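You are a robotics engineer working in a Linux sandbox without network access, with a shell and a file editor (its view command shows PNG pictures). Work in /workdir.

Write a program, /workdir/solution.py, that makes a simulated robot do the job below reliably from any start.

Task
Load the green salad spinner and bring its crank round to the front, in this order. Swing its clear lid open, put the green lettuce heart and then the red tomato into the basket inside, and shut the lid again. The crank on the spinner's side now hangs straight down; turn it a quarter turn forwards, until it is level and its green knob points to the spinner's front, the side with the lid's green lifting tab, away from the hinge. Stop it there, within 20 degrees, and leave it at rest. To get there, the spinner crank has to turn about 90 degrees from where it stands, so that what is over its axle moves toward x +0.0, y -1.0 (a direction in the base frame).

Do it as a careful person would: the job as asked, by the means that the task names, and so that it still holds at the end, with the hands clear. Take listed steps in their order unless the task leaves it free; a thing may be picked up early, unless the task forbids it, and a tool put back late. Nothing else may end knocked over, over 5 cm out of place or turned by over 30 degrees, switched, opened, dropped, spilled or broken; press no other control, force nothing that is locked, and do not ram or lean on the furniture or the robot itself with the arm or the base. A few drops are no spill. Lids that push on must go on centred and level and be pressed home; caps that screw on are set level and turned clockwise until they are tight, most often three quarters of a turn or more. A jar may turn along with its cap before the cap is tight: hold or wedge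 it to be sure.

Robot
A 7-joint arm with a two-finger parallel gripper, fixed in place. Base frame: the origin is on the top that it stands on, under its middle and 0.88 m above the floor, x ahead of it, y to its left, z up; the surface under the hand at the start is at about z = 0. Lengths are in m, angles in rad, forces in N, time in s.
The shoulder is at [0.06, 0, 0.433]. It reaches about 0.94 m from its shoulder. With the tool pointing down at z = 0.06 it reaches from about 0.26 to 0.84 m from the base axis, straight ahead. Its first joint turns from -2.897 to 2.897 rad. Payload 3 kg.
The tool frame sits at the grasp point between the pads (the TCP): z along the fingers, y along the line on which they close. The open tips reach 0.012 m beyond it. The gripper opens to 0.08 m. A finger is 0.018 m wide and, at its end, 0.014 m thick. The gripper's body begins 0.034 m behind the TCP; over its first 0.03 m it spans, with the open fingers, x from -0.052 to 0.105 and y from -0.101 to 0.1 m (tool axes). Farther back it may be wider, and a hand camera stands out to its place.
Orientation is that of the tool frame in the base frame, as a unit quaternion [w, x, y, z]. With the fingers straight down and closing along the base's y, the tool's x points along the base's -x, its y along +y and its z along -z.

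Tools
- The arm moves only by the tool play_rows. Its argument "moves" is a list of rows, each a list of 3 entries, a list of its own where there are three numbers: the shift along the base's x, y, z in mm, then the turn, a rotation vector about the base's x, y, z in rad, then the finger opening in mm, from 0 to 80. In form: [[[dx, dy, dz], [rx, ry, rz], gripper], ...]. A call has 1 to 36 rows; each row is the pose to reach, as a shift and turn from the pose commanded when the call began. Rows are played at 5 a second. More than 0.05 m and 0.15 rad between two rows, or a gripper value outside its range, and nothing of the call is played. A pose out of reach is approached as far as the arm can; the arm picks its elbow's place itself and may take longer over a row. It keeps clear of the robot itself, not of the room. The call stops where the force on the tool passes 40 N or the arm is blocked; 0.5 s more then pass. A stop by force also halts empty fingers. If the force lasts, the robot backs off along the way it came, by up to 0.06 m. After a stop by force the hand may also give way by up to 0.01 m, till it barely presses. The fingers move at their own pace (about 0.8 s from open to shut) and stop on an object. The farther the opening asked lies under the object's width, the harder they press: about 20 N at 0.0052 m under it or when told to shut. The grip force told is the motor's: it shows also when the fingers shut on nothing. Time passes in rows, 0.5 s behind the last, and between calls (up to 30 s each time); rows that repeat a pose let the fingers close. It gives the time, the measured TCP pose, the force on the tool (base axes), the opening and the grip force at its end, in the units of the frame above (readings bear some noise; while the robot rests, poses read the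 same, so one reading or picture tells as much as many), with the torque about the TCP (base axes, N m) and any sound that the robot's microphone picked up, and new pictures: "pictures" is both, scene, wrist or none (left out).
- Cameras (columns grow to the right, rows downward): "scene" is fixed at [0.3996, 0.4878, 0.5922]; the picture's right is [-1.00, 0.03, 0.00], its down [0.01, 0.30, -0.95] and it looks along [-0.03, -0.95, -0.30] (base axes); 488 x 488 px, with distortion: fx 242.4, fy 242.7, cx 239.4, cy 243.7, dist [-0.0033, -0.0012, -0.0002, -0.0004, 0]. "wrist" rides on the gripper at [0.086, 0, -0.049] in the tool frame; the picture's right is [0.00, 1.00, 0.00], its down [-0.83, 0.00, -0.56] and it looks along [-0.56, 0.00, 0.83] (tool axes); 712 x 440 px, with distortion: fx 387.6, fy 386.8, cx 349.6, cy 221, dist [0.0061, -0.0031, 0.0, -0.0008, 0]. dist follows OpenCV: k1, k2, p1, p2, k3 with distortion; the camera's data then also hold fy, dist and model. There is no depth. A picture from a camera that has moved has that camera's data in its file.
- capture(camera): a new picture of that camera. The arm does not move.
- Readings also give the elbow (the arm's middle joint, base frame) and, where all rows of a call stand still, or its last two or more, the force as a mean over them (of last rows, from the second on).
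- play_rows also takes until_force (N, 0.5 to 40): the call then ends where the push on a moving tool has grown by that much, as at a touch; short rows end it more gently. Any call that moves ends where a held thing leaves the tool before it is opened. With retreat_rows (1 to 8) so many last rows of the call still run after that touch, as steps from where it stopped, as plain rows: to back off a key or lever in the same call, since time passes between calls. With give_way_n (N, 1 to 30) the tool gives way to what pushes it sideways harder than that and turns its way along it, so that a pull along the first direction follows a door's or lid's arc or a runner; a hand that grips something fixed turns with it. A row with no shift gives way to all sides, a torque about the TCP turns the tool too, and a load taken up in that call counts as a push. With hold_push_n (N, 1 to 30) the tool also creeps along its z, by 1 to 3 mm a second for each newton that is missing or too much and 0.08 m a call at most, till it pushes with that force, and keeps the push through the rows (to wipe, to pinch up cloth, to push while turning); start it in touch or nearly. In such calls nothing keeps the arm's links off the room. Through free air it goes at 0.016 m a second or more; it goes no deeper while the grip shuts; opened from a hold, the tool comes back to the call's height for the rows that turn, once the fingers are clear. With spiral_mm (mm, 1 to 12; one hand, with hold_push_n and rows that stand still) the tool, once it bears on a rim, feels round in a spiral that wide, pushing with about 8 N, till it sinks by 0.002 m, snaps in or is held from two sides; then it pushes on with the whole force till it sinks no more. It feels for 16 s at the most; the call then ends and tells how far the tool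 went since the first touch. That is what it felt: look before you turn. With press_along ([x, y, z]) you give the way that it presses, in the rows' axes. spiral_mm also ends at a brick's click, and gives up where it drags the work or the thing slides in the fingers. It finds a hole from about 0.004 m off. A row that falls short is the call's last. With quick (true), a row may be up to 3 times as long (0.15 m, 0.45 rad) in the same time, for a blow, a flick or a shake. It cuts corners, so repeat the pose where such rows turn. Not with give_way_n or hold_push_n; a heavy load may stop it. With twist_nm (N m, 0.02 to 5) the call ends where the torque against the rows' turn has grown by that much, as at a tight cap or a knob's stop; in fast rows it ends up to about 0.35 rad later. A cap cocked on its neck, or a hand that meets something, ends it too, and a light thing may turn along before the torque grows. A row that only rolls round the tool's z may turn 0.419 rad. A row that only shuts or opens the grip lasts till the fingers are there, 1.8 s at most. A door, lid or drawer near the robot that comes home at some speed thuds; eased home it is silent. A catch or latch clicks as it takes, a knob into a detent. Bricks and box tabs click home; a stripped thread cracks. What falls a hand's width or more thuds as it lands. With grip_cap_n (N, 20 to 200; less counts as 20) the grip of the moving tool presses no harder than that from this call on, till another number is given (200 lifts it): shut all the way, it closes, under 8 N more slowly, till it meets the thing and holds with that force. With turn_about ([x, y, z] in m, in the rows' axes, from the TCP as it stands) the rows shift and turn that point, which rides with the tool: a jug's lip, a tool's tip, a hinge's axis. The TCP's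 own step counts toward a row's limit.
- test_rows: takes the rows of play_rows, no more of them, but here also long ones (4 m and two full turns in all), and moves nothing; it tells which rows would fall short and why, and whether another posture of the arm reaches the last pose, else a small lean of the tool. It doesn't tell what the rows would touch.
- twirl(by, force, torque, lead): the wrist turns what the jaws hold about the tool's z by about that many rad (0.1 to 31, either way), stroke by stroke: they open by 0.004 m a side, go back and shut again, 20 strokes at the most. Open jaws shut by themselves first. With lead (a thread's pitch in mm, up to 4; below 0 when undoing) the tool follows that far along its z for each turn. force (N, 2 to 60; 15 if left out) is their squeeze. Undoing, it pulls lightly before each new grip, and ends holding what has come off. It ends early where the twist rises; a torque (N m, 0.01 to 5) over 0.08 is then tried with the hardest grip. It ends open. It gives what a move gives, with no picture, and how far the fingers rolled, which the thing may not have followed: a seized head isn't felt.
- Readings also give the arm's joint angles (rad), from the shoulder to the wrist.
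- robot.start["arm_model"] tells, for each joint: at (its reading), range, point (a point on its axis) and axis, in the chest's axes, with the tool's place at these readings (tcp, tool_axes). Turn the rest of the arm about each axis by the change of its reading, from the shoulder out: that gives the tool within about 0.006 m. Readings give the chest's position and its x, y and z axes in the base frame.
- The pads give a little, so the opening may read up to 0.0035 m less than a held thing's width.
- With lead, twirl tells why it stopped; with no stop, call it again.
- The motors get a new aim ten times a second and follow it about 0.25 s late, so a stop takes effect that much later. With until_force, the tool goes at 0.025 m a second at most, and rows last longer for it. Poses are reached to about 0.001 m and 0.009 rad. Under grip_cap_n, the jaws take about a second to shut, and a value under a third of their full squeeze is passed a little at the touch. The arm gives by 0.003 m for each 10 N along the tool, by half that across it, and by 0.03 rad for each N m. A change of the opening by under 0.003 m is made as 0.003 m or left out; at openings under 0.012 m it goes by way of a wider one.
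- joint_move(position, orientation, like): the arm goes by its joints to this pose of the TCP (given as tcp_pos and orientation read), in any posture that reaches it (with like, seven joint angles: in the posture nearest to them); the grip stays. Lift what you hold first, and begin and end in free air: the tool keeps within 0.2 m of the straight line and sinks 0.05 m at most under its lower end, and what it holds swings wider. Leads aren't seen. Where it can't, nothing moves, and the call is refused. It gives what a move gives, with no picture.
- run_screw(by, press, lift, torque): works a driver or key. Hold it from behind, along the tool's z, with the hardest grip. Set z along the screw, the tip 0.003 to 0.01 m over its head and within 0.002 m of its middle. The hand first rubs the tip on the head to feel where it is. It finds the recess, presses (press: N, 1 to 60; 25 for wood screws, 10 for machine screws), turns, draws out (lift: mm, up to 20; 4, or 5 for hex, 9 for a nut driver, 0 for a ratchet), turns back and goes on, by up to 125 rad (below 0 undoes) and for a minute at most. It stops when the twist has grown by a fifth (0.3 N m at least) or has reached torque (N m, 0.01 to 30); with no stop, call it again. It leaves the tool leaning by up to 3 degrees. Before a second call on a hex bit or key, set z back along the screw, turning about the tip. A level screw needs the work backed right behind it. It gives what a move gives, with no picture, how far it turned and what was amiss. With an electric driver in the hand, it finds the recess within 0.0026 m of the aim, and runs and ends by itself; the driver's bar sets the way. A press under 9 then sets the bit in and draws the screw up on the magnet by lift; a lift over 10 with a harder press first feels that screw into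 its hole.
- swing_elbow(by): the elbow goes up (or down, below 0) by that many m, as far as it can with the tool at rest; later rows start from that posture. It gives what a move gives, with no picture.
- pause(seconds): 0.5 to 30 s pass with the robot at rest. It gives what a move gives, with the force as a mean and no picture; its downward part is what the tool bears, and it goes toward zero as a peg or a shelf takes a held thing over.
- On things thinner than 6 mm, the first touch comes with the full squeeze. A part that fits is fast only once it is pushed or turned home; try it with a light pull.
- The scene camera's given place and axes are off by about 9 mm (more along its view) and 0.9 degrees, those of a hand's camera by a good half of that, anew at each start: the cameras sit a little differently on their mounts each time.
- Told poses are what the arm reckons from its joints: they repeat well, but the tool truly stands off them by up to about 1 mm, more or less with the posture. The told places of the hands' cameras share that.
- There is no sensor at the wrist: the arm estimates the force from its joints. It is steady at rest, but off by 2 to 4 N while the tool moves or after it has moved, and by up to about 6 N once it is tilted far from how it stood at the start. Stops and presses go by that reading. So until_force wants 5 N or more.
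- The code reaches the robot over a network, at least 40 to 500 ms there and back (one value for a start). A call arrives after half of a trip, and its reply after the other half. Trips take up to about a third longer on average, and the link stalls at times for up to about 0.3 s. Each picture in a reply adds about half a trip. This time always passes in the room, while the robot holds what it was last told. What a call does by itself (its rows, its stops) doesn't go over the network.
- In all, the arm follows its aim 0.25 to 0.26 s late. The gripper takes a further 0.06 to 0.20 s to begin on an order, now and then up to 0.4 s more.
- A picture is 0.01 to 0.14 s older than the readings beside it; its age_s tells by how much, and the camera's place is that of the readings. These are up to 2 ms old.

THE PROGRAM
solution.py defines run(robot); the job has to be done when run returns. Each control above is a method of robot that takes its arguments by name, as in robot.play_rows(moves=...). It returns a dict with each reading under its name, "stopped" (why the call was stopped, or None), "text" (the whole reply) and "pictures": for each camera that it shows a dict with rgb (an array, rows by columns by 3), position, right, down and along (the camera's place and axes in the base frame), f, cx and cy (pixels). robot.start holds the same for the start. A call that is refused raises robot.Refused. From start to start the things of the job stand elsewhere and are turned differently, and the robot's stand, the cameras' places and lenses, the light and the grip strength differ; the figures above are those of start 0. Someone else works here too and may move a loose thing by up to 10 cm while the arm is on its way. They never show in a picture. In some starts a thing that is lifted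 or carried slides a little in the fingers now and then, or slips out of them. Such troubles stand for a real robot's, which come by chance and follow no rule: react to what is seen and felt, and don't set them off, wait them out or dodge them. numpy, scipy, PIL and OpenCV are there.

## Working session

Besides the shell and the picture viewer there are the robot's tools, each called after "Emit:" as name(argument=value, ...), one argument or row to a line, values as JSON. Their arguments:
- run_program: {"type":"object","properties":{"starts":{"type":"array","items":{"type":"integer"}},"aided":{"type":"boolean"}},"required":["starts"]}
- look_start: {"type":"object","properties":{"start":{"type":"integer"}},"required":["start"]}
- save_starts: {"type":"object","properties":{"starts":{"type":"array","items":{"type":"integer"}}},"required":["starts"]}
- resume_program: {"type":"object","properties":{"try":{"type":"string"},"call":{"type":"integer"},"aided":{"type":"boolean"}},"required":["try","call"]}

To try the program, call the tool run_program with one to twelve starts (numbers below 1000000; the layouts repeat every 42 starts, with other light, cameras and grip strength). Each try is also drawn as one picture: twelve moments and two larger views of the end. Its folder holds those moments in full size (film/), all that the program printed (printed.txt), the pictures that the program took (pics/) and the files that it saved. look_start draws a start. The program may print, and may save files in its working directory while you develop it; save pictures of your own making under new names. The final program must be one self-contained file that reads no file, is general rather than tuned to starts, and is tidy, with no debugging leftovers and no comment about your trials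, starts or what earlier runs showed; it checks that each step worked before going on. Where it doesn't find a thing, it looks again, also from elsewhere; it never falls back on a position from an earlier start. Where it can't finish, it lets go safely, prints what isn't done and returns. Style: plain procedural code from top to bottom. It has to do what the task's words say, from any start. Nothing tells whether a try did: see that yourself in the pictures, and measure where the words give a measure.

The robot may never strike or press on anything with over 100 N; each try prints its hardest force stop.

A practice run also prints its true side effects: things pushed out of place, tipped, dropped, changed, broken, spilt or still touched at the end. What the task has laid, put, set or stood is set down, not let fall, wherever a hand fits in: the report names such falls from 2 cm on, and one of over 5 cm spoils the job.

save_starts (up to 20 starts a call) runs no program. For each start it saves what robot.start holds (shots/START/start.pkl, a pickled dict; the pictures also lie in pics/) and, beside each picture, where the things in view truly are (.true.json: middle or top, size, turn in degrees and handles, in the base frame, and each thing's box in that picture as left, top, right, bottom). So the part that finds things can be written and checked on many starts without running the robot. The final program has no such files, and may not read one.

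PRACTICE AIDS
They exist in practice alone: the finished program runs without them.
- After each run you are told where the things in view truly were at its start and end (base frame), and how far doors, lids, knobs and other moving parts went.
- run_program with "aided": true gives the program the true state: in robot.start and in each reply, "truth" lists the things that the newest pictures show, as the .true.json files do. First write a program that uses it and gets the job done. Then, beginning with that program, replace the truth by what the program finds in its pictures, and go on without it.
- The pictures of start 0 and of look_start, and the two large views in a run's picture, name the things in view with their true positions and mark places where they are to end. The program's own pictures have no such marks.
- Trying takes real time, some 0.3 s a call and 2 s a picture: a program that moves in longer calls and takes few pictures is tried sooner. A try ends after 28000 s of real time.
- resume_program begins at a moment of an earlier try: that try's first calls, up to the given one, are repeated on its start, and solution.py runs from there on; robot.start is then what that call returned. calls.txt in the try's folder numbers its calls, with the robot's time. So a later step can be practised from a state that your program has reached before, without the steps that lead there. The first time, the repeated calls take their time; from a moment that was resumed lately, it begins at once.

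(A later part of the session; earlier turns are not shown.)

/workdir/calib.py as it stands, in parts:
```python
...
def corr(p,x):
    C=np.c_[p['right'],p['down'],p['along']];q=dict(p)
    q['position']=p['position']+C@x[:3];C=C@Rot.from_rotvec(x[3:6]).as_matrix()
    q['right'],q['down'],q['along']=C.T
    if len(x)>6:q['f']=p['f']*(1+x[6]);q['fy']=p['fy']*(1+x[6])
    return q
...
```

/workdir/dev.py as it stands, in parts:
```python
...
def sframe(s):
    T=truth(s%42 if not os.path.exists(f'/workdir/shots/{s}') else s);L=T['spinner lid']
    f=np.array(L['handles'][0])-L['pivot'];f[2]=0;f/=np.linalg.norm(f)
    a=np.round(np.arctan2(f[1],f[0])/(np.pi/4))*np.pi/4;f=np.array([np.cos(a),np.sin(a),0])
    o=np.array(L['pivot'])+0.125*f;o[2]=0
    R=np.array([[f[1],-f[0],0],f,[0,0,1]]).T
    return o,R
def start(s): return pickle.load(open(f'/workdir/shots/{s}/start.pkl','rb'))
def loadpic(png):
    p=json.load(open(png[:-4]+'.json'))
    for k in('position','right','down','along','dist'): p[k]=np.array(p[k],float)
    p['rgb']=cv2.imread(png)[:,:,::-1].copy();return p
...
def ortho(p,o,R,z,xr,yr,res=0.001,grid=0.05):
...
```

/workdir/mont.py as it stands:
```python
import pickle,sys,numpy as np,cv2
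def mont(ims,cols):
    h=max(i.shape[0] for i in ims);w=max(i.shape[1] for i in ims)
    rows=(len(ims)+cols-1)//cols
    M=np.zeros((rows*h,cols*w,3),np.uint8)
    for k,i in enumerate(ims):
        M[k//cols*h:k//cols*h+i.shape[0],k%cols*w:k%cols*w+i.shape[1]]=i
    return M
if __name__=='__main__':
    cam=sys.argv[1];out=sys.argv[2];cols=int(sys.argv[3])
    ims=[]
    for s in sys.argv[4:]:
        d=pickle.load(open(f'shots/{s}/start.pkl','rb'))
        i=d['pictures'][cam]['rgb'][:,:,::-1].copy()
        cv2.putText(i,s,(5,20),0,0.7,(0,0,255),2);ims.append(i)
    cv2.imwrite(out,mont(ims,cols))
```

Emit:
run_program(
  starts=[0],
)

```text
start 0: the program ran to its end; ended at 36 s after 20 calls; force stops 1, the hardest at 174 N; side effects: none; picture: runs/006_start0/film.png
truly, at the start (base frame, m): spinner lid middle [0.28, -0.477, 0.168], turned to -0.0 degrees (shut 0.0, open 100.0); lettuce heart middle [0.183, -0.18, 0.024], turned -175.0 degrees; tomato middle [0.544, -0.093, 0.024], turned 118.0 degrees; spinner crank middle [0.08, -0.48, 0.042], turned to 90.0 degrees (shut 0.0, open 360.0); vanilla bottle middle [-0.113, -0.516, 0.735], turned 175.0 degrees; pumpkin can middle [-0.007, -0.535, 0.735], turned -175.0 degrees; sprinkles jar middle [-0.197, -0.516, 0.73], turned -180.0 degrees; pumpkin can middle [0.109, -0.534, 0.735], turned -176.0 degrees; cocoa can middle [0.23, -0.535, 0.74], turned -179.0 degrees; pumpkin middle [-0.064, -0.545, 1.033], turned -177.0 degrees; baking powder can middle [0.339, -0.529, 0.725], turned 177.0 degrees
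truly, at the end (base frame, m): spinner lid middle [0.28, -0.477, 0.168], turned to -0.0 degrees (shut 0.0, open 100.0); lettuce heart middle [0.183, -0.18, 0.024], turned -175.0 degrees; tomato middle [0.544, -0.093, 0.024], turned 118.0 degrees; spinner crank middle [0.08, -0.48, 0.042], turned to 90.0 degrees (shut 0.0, open 360.0); baking powder can middle [0.339, -0.529, 0.725], turned 177.0 degrees; waffle mix box middle [0.48, -0.52, 0.78], turned 179.0 degrees; citrus press lever middle [0.56, -0.508, 0.367], turned to -74.9 degrees (shut -75.0, open 6.0); cocoa can middle [0.23, -0.535, 0.74], turned -179.0 degrees; corn starch box middle [0.633, -0.522, 0.75], turned 177.0 degrees; pumpkin can middle [0.109, -0.534, 0.735], turned -176.0 degrees; baking soda box middle [0.766, -0.519, 0.735], turned -177.0 degrees
truly, parts that move: spinner lid turns from 0 (shut) to 100 (open) degrees: -0 at the start, -0 to -0 on the way, -0 at the end; spinner crank turns from 0 (shut) to 360 (open) degrees: 90 at the start, 90 to 90 on the way, 90 at the end; citrus press lever turns from -75 (shut) to 6 (open) degrees: -74.9 at the start, -74.9 to -74.9 on the way, -74.9 at the end; spinner basket turns from 0 (shut) to 360 (open) degrees: 450 at the start, 450 to 450 on the way, 450 at the end
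 t 3.4 p [0.2506, -0.3301, 0.4202] q [-1.539, -0.56, 0.461, 2.594, 0.271, 1.077, -1.269] F [-0.9, -0.8, 1.7] M [-0.02, -0.11, 0.01] gap 0.0799 0.2 stop None
     err [ 0.6 -0.1  0.2] [0.    0.002 0.   ]
 t 8.7 p [0.39, 0.2201, 0.4996] q [0.354, -0.518, 0.199, 2.396, 0.101, 1.258, 2.07] F [1.1, -0.4, 0.5] M [0.17, -0.01, 0.04] gap 0.0799 0.1 stop None
 t 11.8 p [0.3902, 0.2199, 0.4999] q [0.407, -0.515, 0.152, 2.398, 0.082, 1.255, 0.513] F [-1.0, 0.2, 0.0] M [-0.06, -0.13, -0.13] gap 0.0799 0.1 stop None
time: 11.8
tcp_pos: [0.3902, 0.2199, 0.4999]
orientation: [-0.001, 0.0, 1.0, 0.002]
wrist_force: [-1.0, 0.2, 0.0]
moment: [-0.06, -0.13, -0.13]
finger_gap: 0.0799
finger_force: 0.1
joint angles: [0.407, -0.515, 0.152, 2.398, 0.082, 1.255, 0.513]
elbow: [-0.023, -0.0219, 0.7482]
chest position: [-0.0002, -0.0001, 0.433]
chest axes: [[1.0, 0.0, 0.0], [0.0, 1.0, 0.0], [0.0, 0.0, 1.0]]
 t 14.8 p [0.3899, 0.2202, 0.5] q [0.696, -0.513, -0.093, 2.4, -0.044, 1.25, -0.942] F [-0.8, 0.0, -1.4] M [-0.02, -0.11, -0.04] gap 0.0799 0.2 stop None
 t 17.9 p [0.3902, 0.2199, 0.4995] q [0.675, -0.51, -0.077, 2.4, -0.037, 1.251, -2.517] F [0.6, -0.6, 0.8] M [0.13, 0.05, -0.04] gap 0.0799 0.1 stop None
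 t 19.9 p [0.3901, 0.2199, 0.4998] q [0.611, -0.508, -0.021, 2.398, -0.007, 1.251, -3.302] F [0.3, -0.6, 0.4] M [0.12, 0.03, 0.01] gap 0.0799 0.1 stop None
 t 30.9 p [0.39, 0.2801, 0.5498] q [1.435, -0.929, -1.031, 2.735, 1.623, 0.852, 0.651] F [-1.1, 0.3, -0.6] M [-0.17, -0.23, -0.34] gap 0.0 13.9 stop None
every row is in reach
every row is in reach
 t 36.3 p [0.4304, -0.3556, 0.5629] q [0.974, -1.093, -1.173, 1.77, -0.616, 1.716, -0.344] F [0.2, 6.0, 0.3] M [-0.65, 0.1, 0.0] gap 0.0799 0.1 stop the force on the tool passed its limit at 174 N (the readings are from after the stop); the commanded pose is now the measured one
```

```bash
cd /workdir; ls runs/006_start0/pics | grep png | tr '\n' ' '; python3 - <<'E'
from dev import *
P=np.array([0.39,0.22,0.50])
R=np.array([[-1,0,0],[0,0,1],[0,1,0]]).T
ims=[]
for k in (1,2,3,4,6,7):
    p=loadpic(f'runs/006_start0/pics/{k:03d}_scene.png')
    ims.append(ortho(p,P,R,0,(-0.13,0.13),(-0.04,0.28),0.0005,0.02))
cv2.imwrite('my/a.png',mont(ims,3))
E
```

```text
000_scene.png 000_wrist.png 004_scene.png 006_scene.png 008_scene.png 010_scene.png 012_scene.png 014_scene.png 014_wrist.png 016_scene.png 016_wrist.png 018_scene.png 018_wrist.png Traceback (most recent call last):
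  File "<stdin>", line 6, in <module>
  File "/workdir/dev.py", line 19, in loadpic
    p=json.load(open(png[:-4]+'.json'))
                ~~~~^^^^^^^^^^^^^^^^^^
FileNotFoundError: [Errno 2] No such file or directory: 'runs/006_start0/pics/001_scene.json'
```

View /workdir/my/a.png

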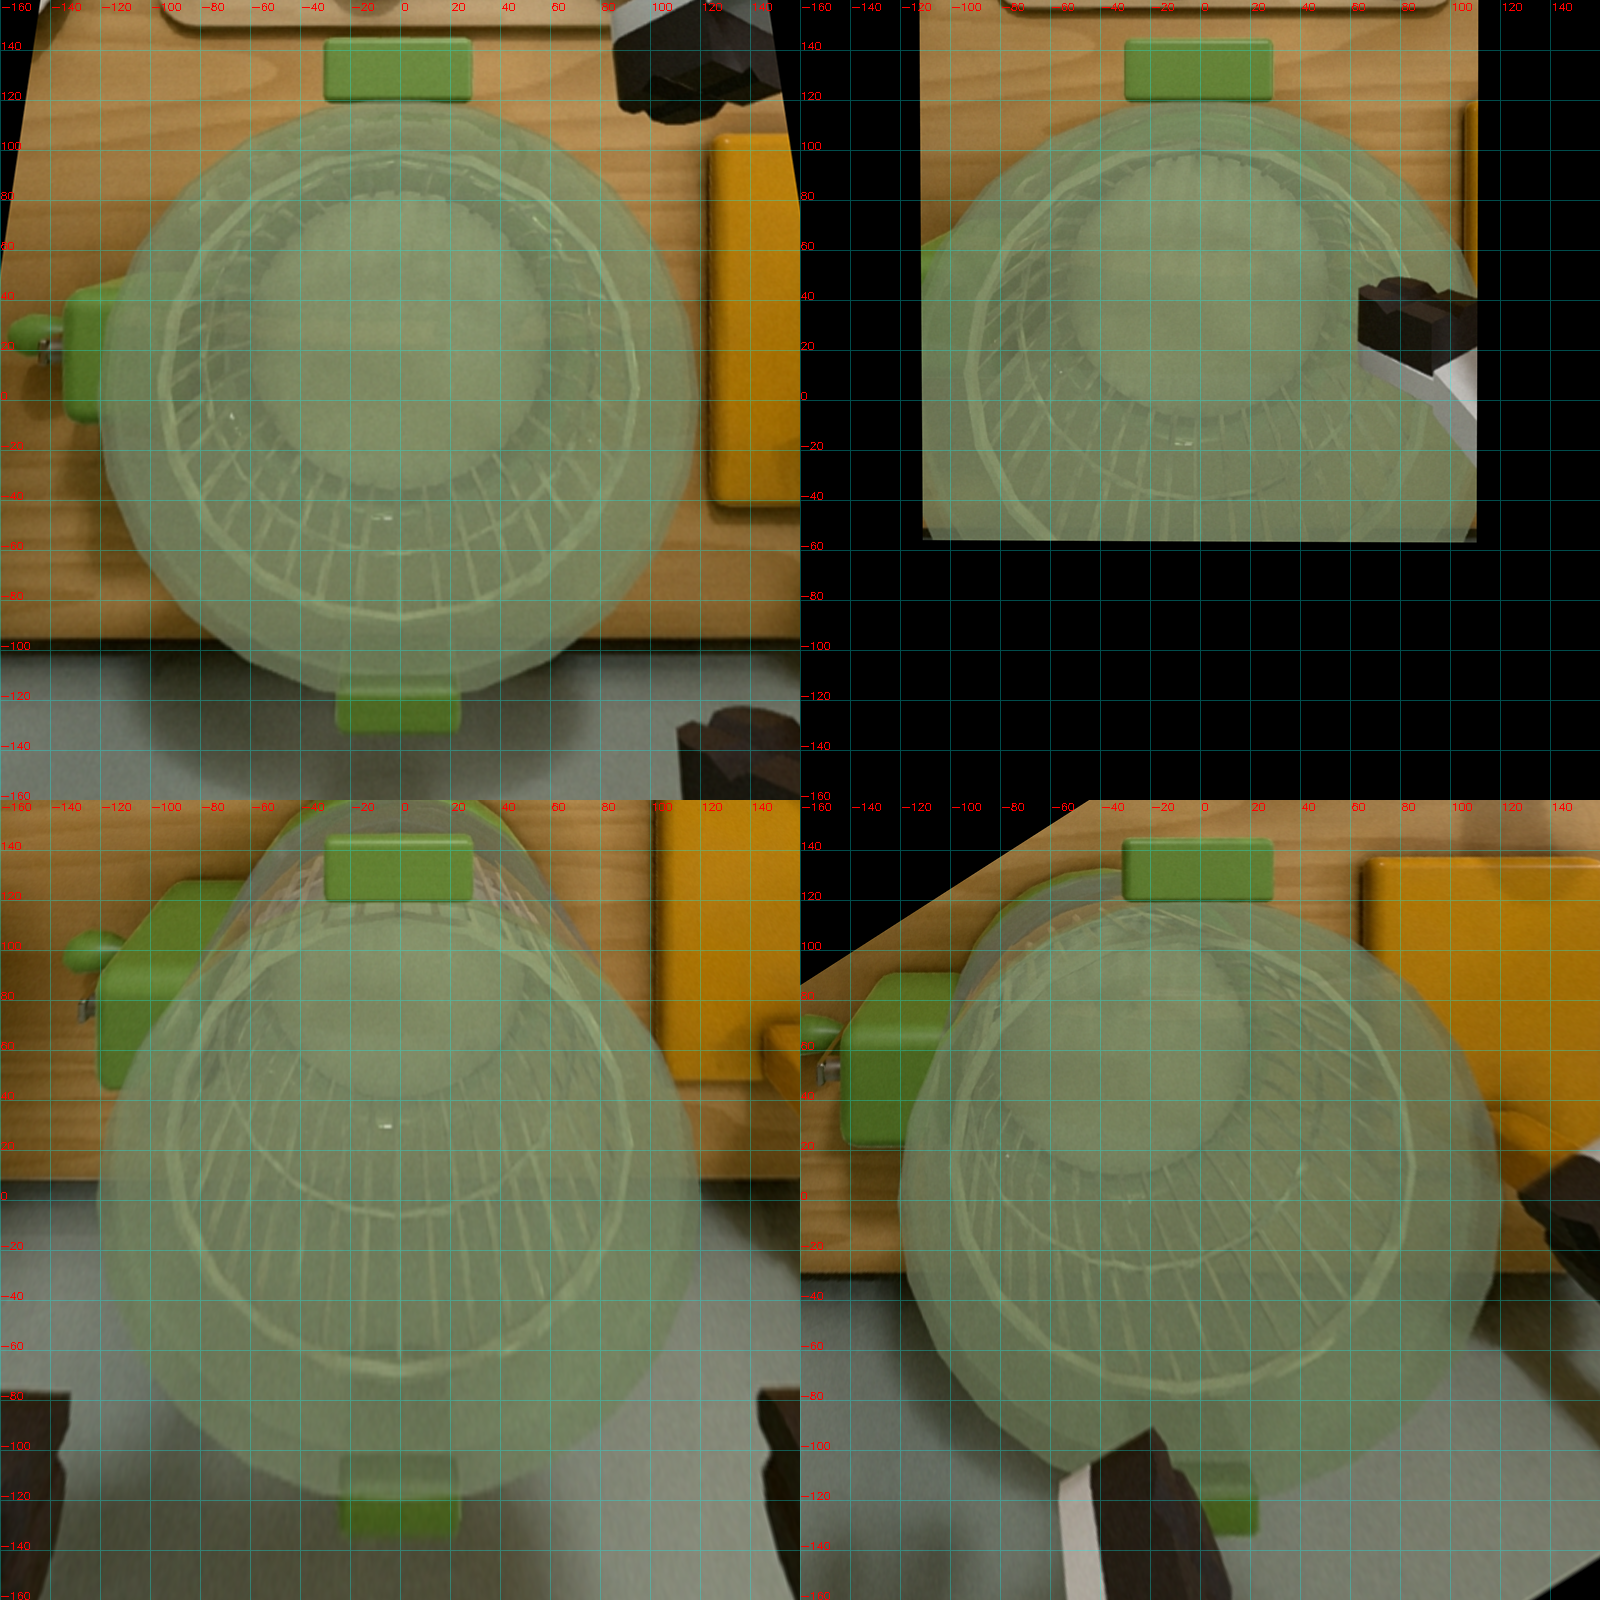

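```bash
cd /workdir; python3 - <<'E'
from dev import *
P=np.array([0.39,0.22,0.50])
R=np.array([[-1,0,0],[0,0,1],[0,1,0]]).T
ims=[]
for k in (4,6,8,10,14):
    p=loadpic(f'runs/006_start0/pics/{k:03d}_scene.png')
    ims.append(ortho(p,P,R,0,(-0.13,0.13),(-0.04,0.24),0.0005,0.02))
p=loadpic(f'runs/006_start0/pics/018_scene.png')
ims.append(ortho(p,np.array([0.39,0.28,0.55])-0.04*np.array([0,0.958,0.287]),np.array([[-1,0,0],[0,-0.287,0.958],[0,0.958,0.287]]).T,0,(-0.13,0.13),(-0.12,0.16),0.0005,0.02))
cv2.imwrite('my/a.png',mont(ims,3))
E
```

```text
(no output)
```

View /workdir/my/a.png

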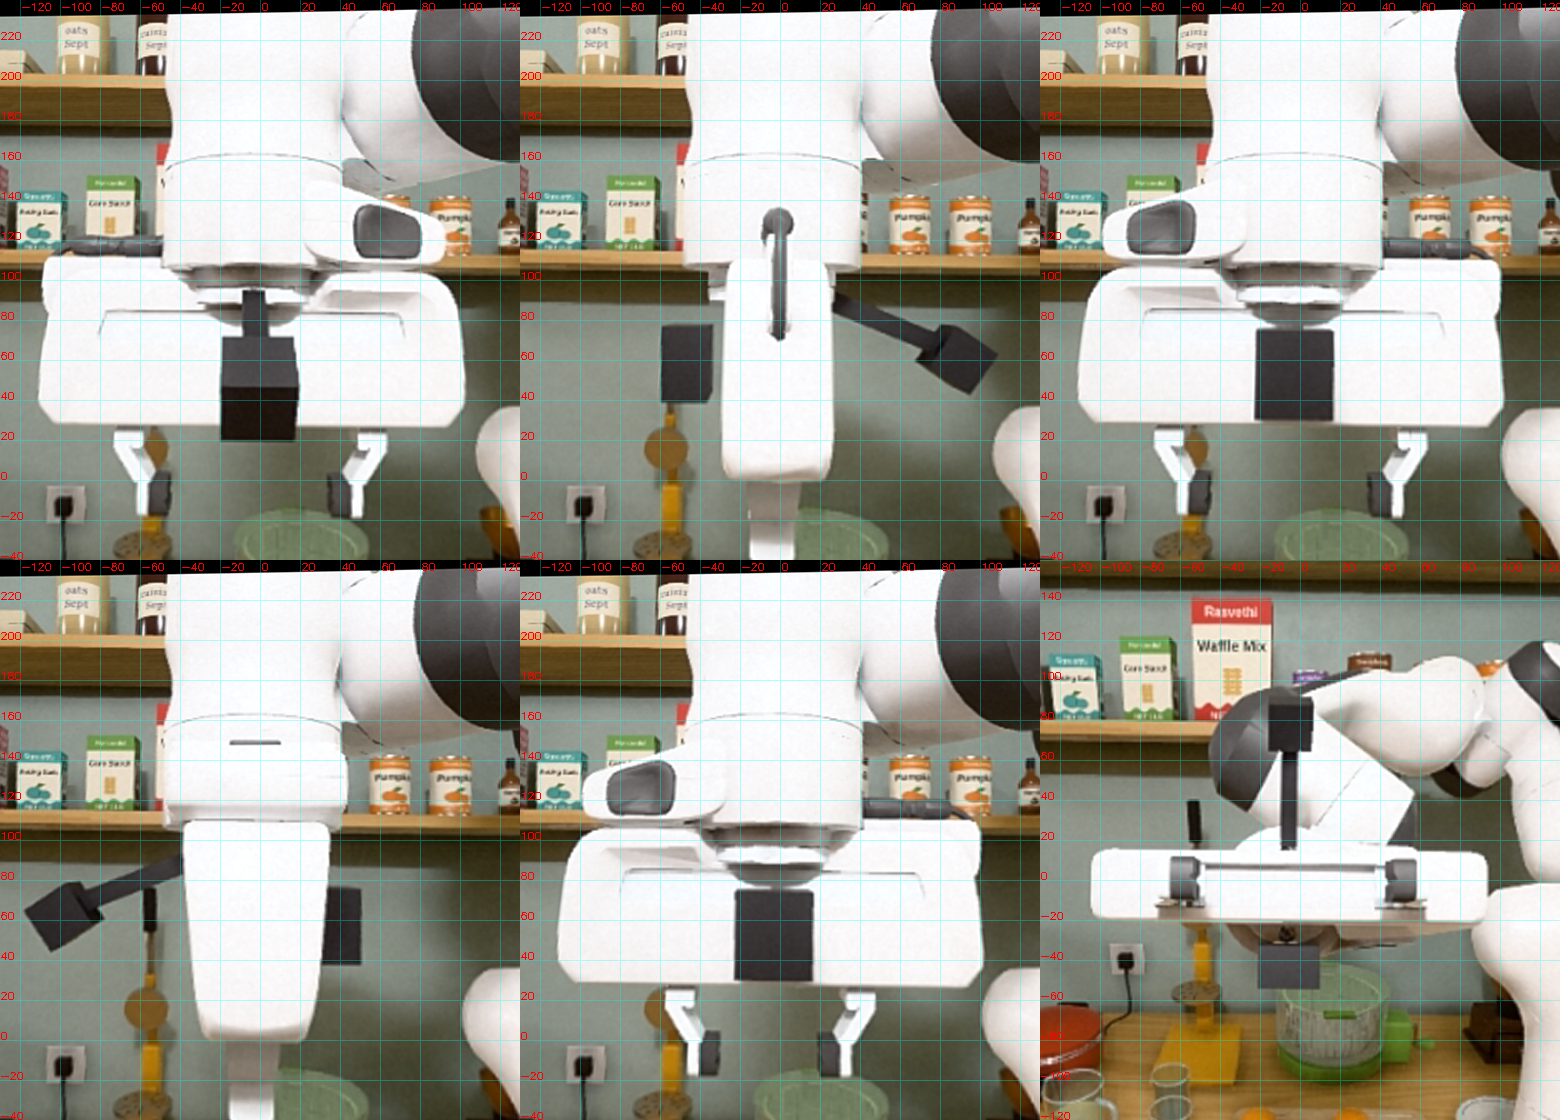

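```bash
cd /workdir
python3 - <<'E'
from calib import *
x=np.load('my/he0.npy')
o,R=sframe(0)
g=lambda r,k:corr(loadpic(f'runs/00{r}_start0/pics/{k:03d}_wrist.png'),x)
Rv=np.array([[1,0,0],[0,0,1],[0,-1,0]]).T
Ru=np.array([[0,1,0],[0,0,1],[1,0,0]]).T
ims=[ortho(g(4,8),o,Rv,0,(-0.26,-0.08),(-0.02,0.16),0.00035,0.02),
ortho(g(4,8),o,Rv,-0.035,(-0.26,-0.08),(-0.02,0.16),0.00035,0.02),
ortho(g(5,8),o,Ru,-0.17,(-0.09,0.09),(-0.02,0.16),0.00035,0.02),
ortho(g(5,7),o,R,0.1,(-0.26,-0.08),(-0.09,0.09),0.00035,0.02),
ortho(g(5,7),o,Rv,-0.02,(-0.5,-0.26),(-0.02,0.22),0.00047,0.02),
]
ims.append(ortho(start(36)['pictures']['scene'],*sframe(36),0.65,(-0.3,0.3),(-0.3,0.3),0.0012,0.05))
cv2.imwrite('my/a.png',mont(ims,3))
E
```

```text
(no output)
```

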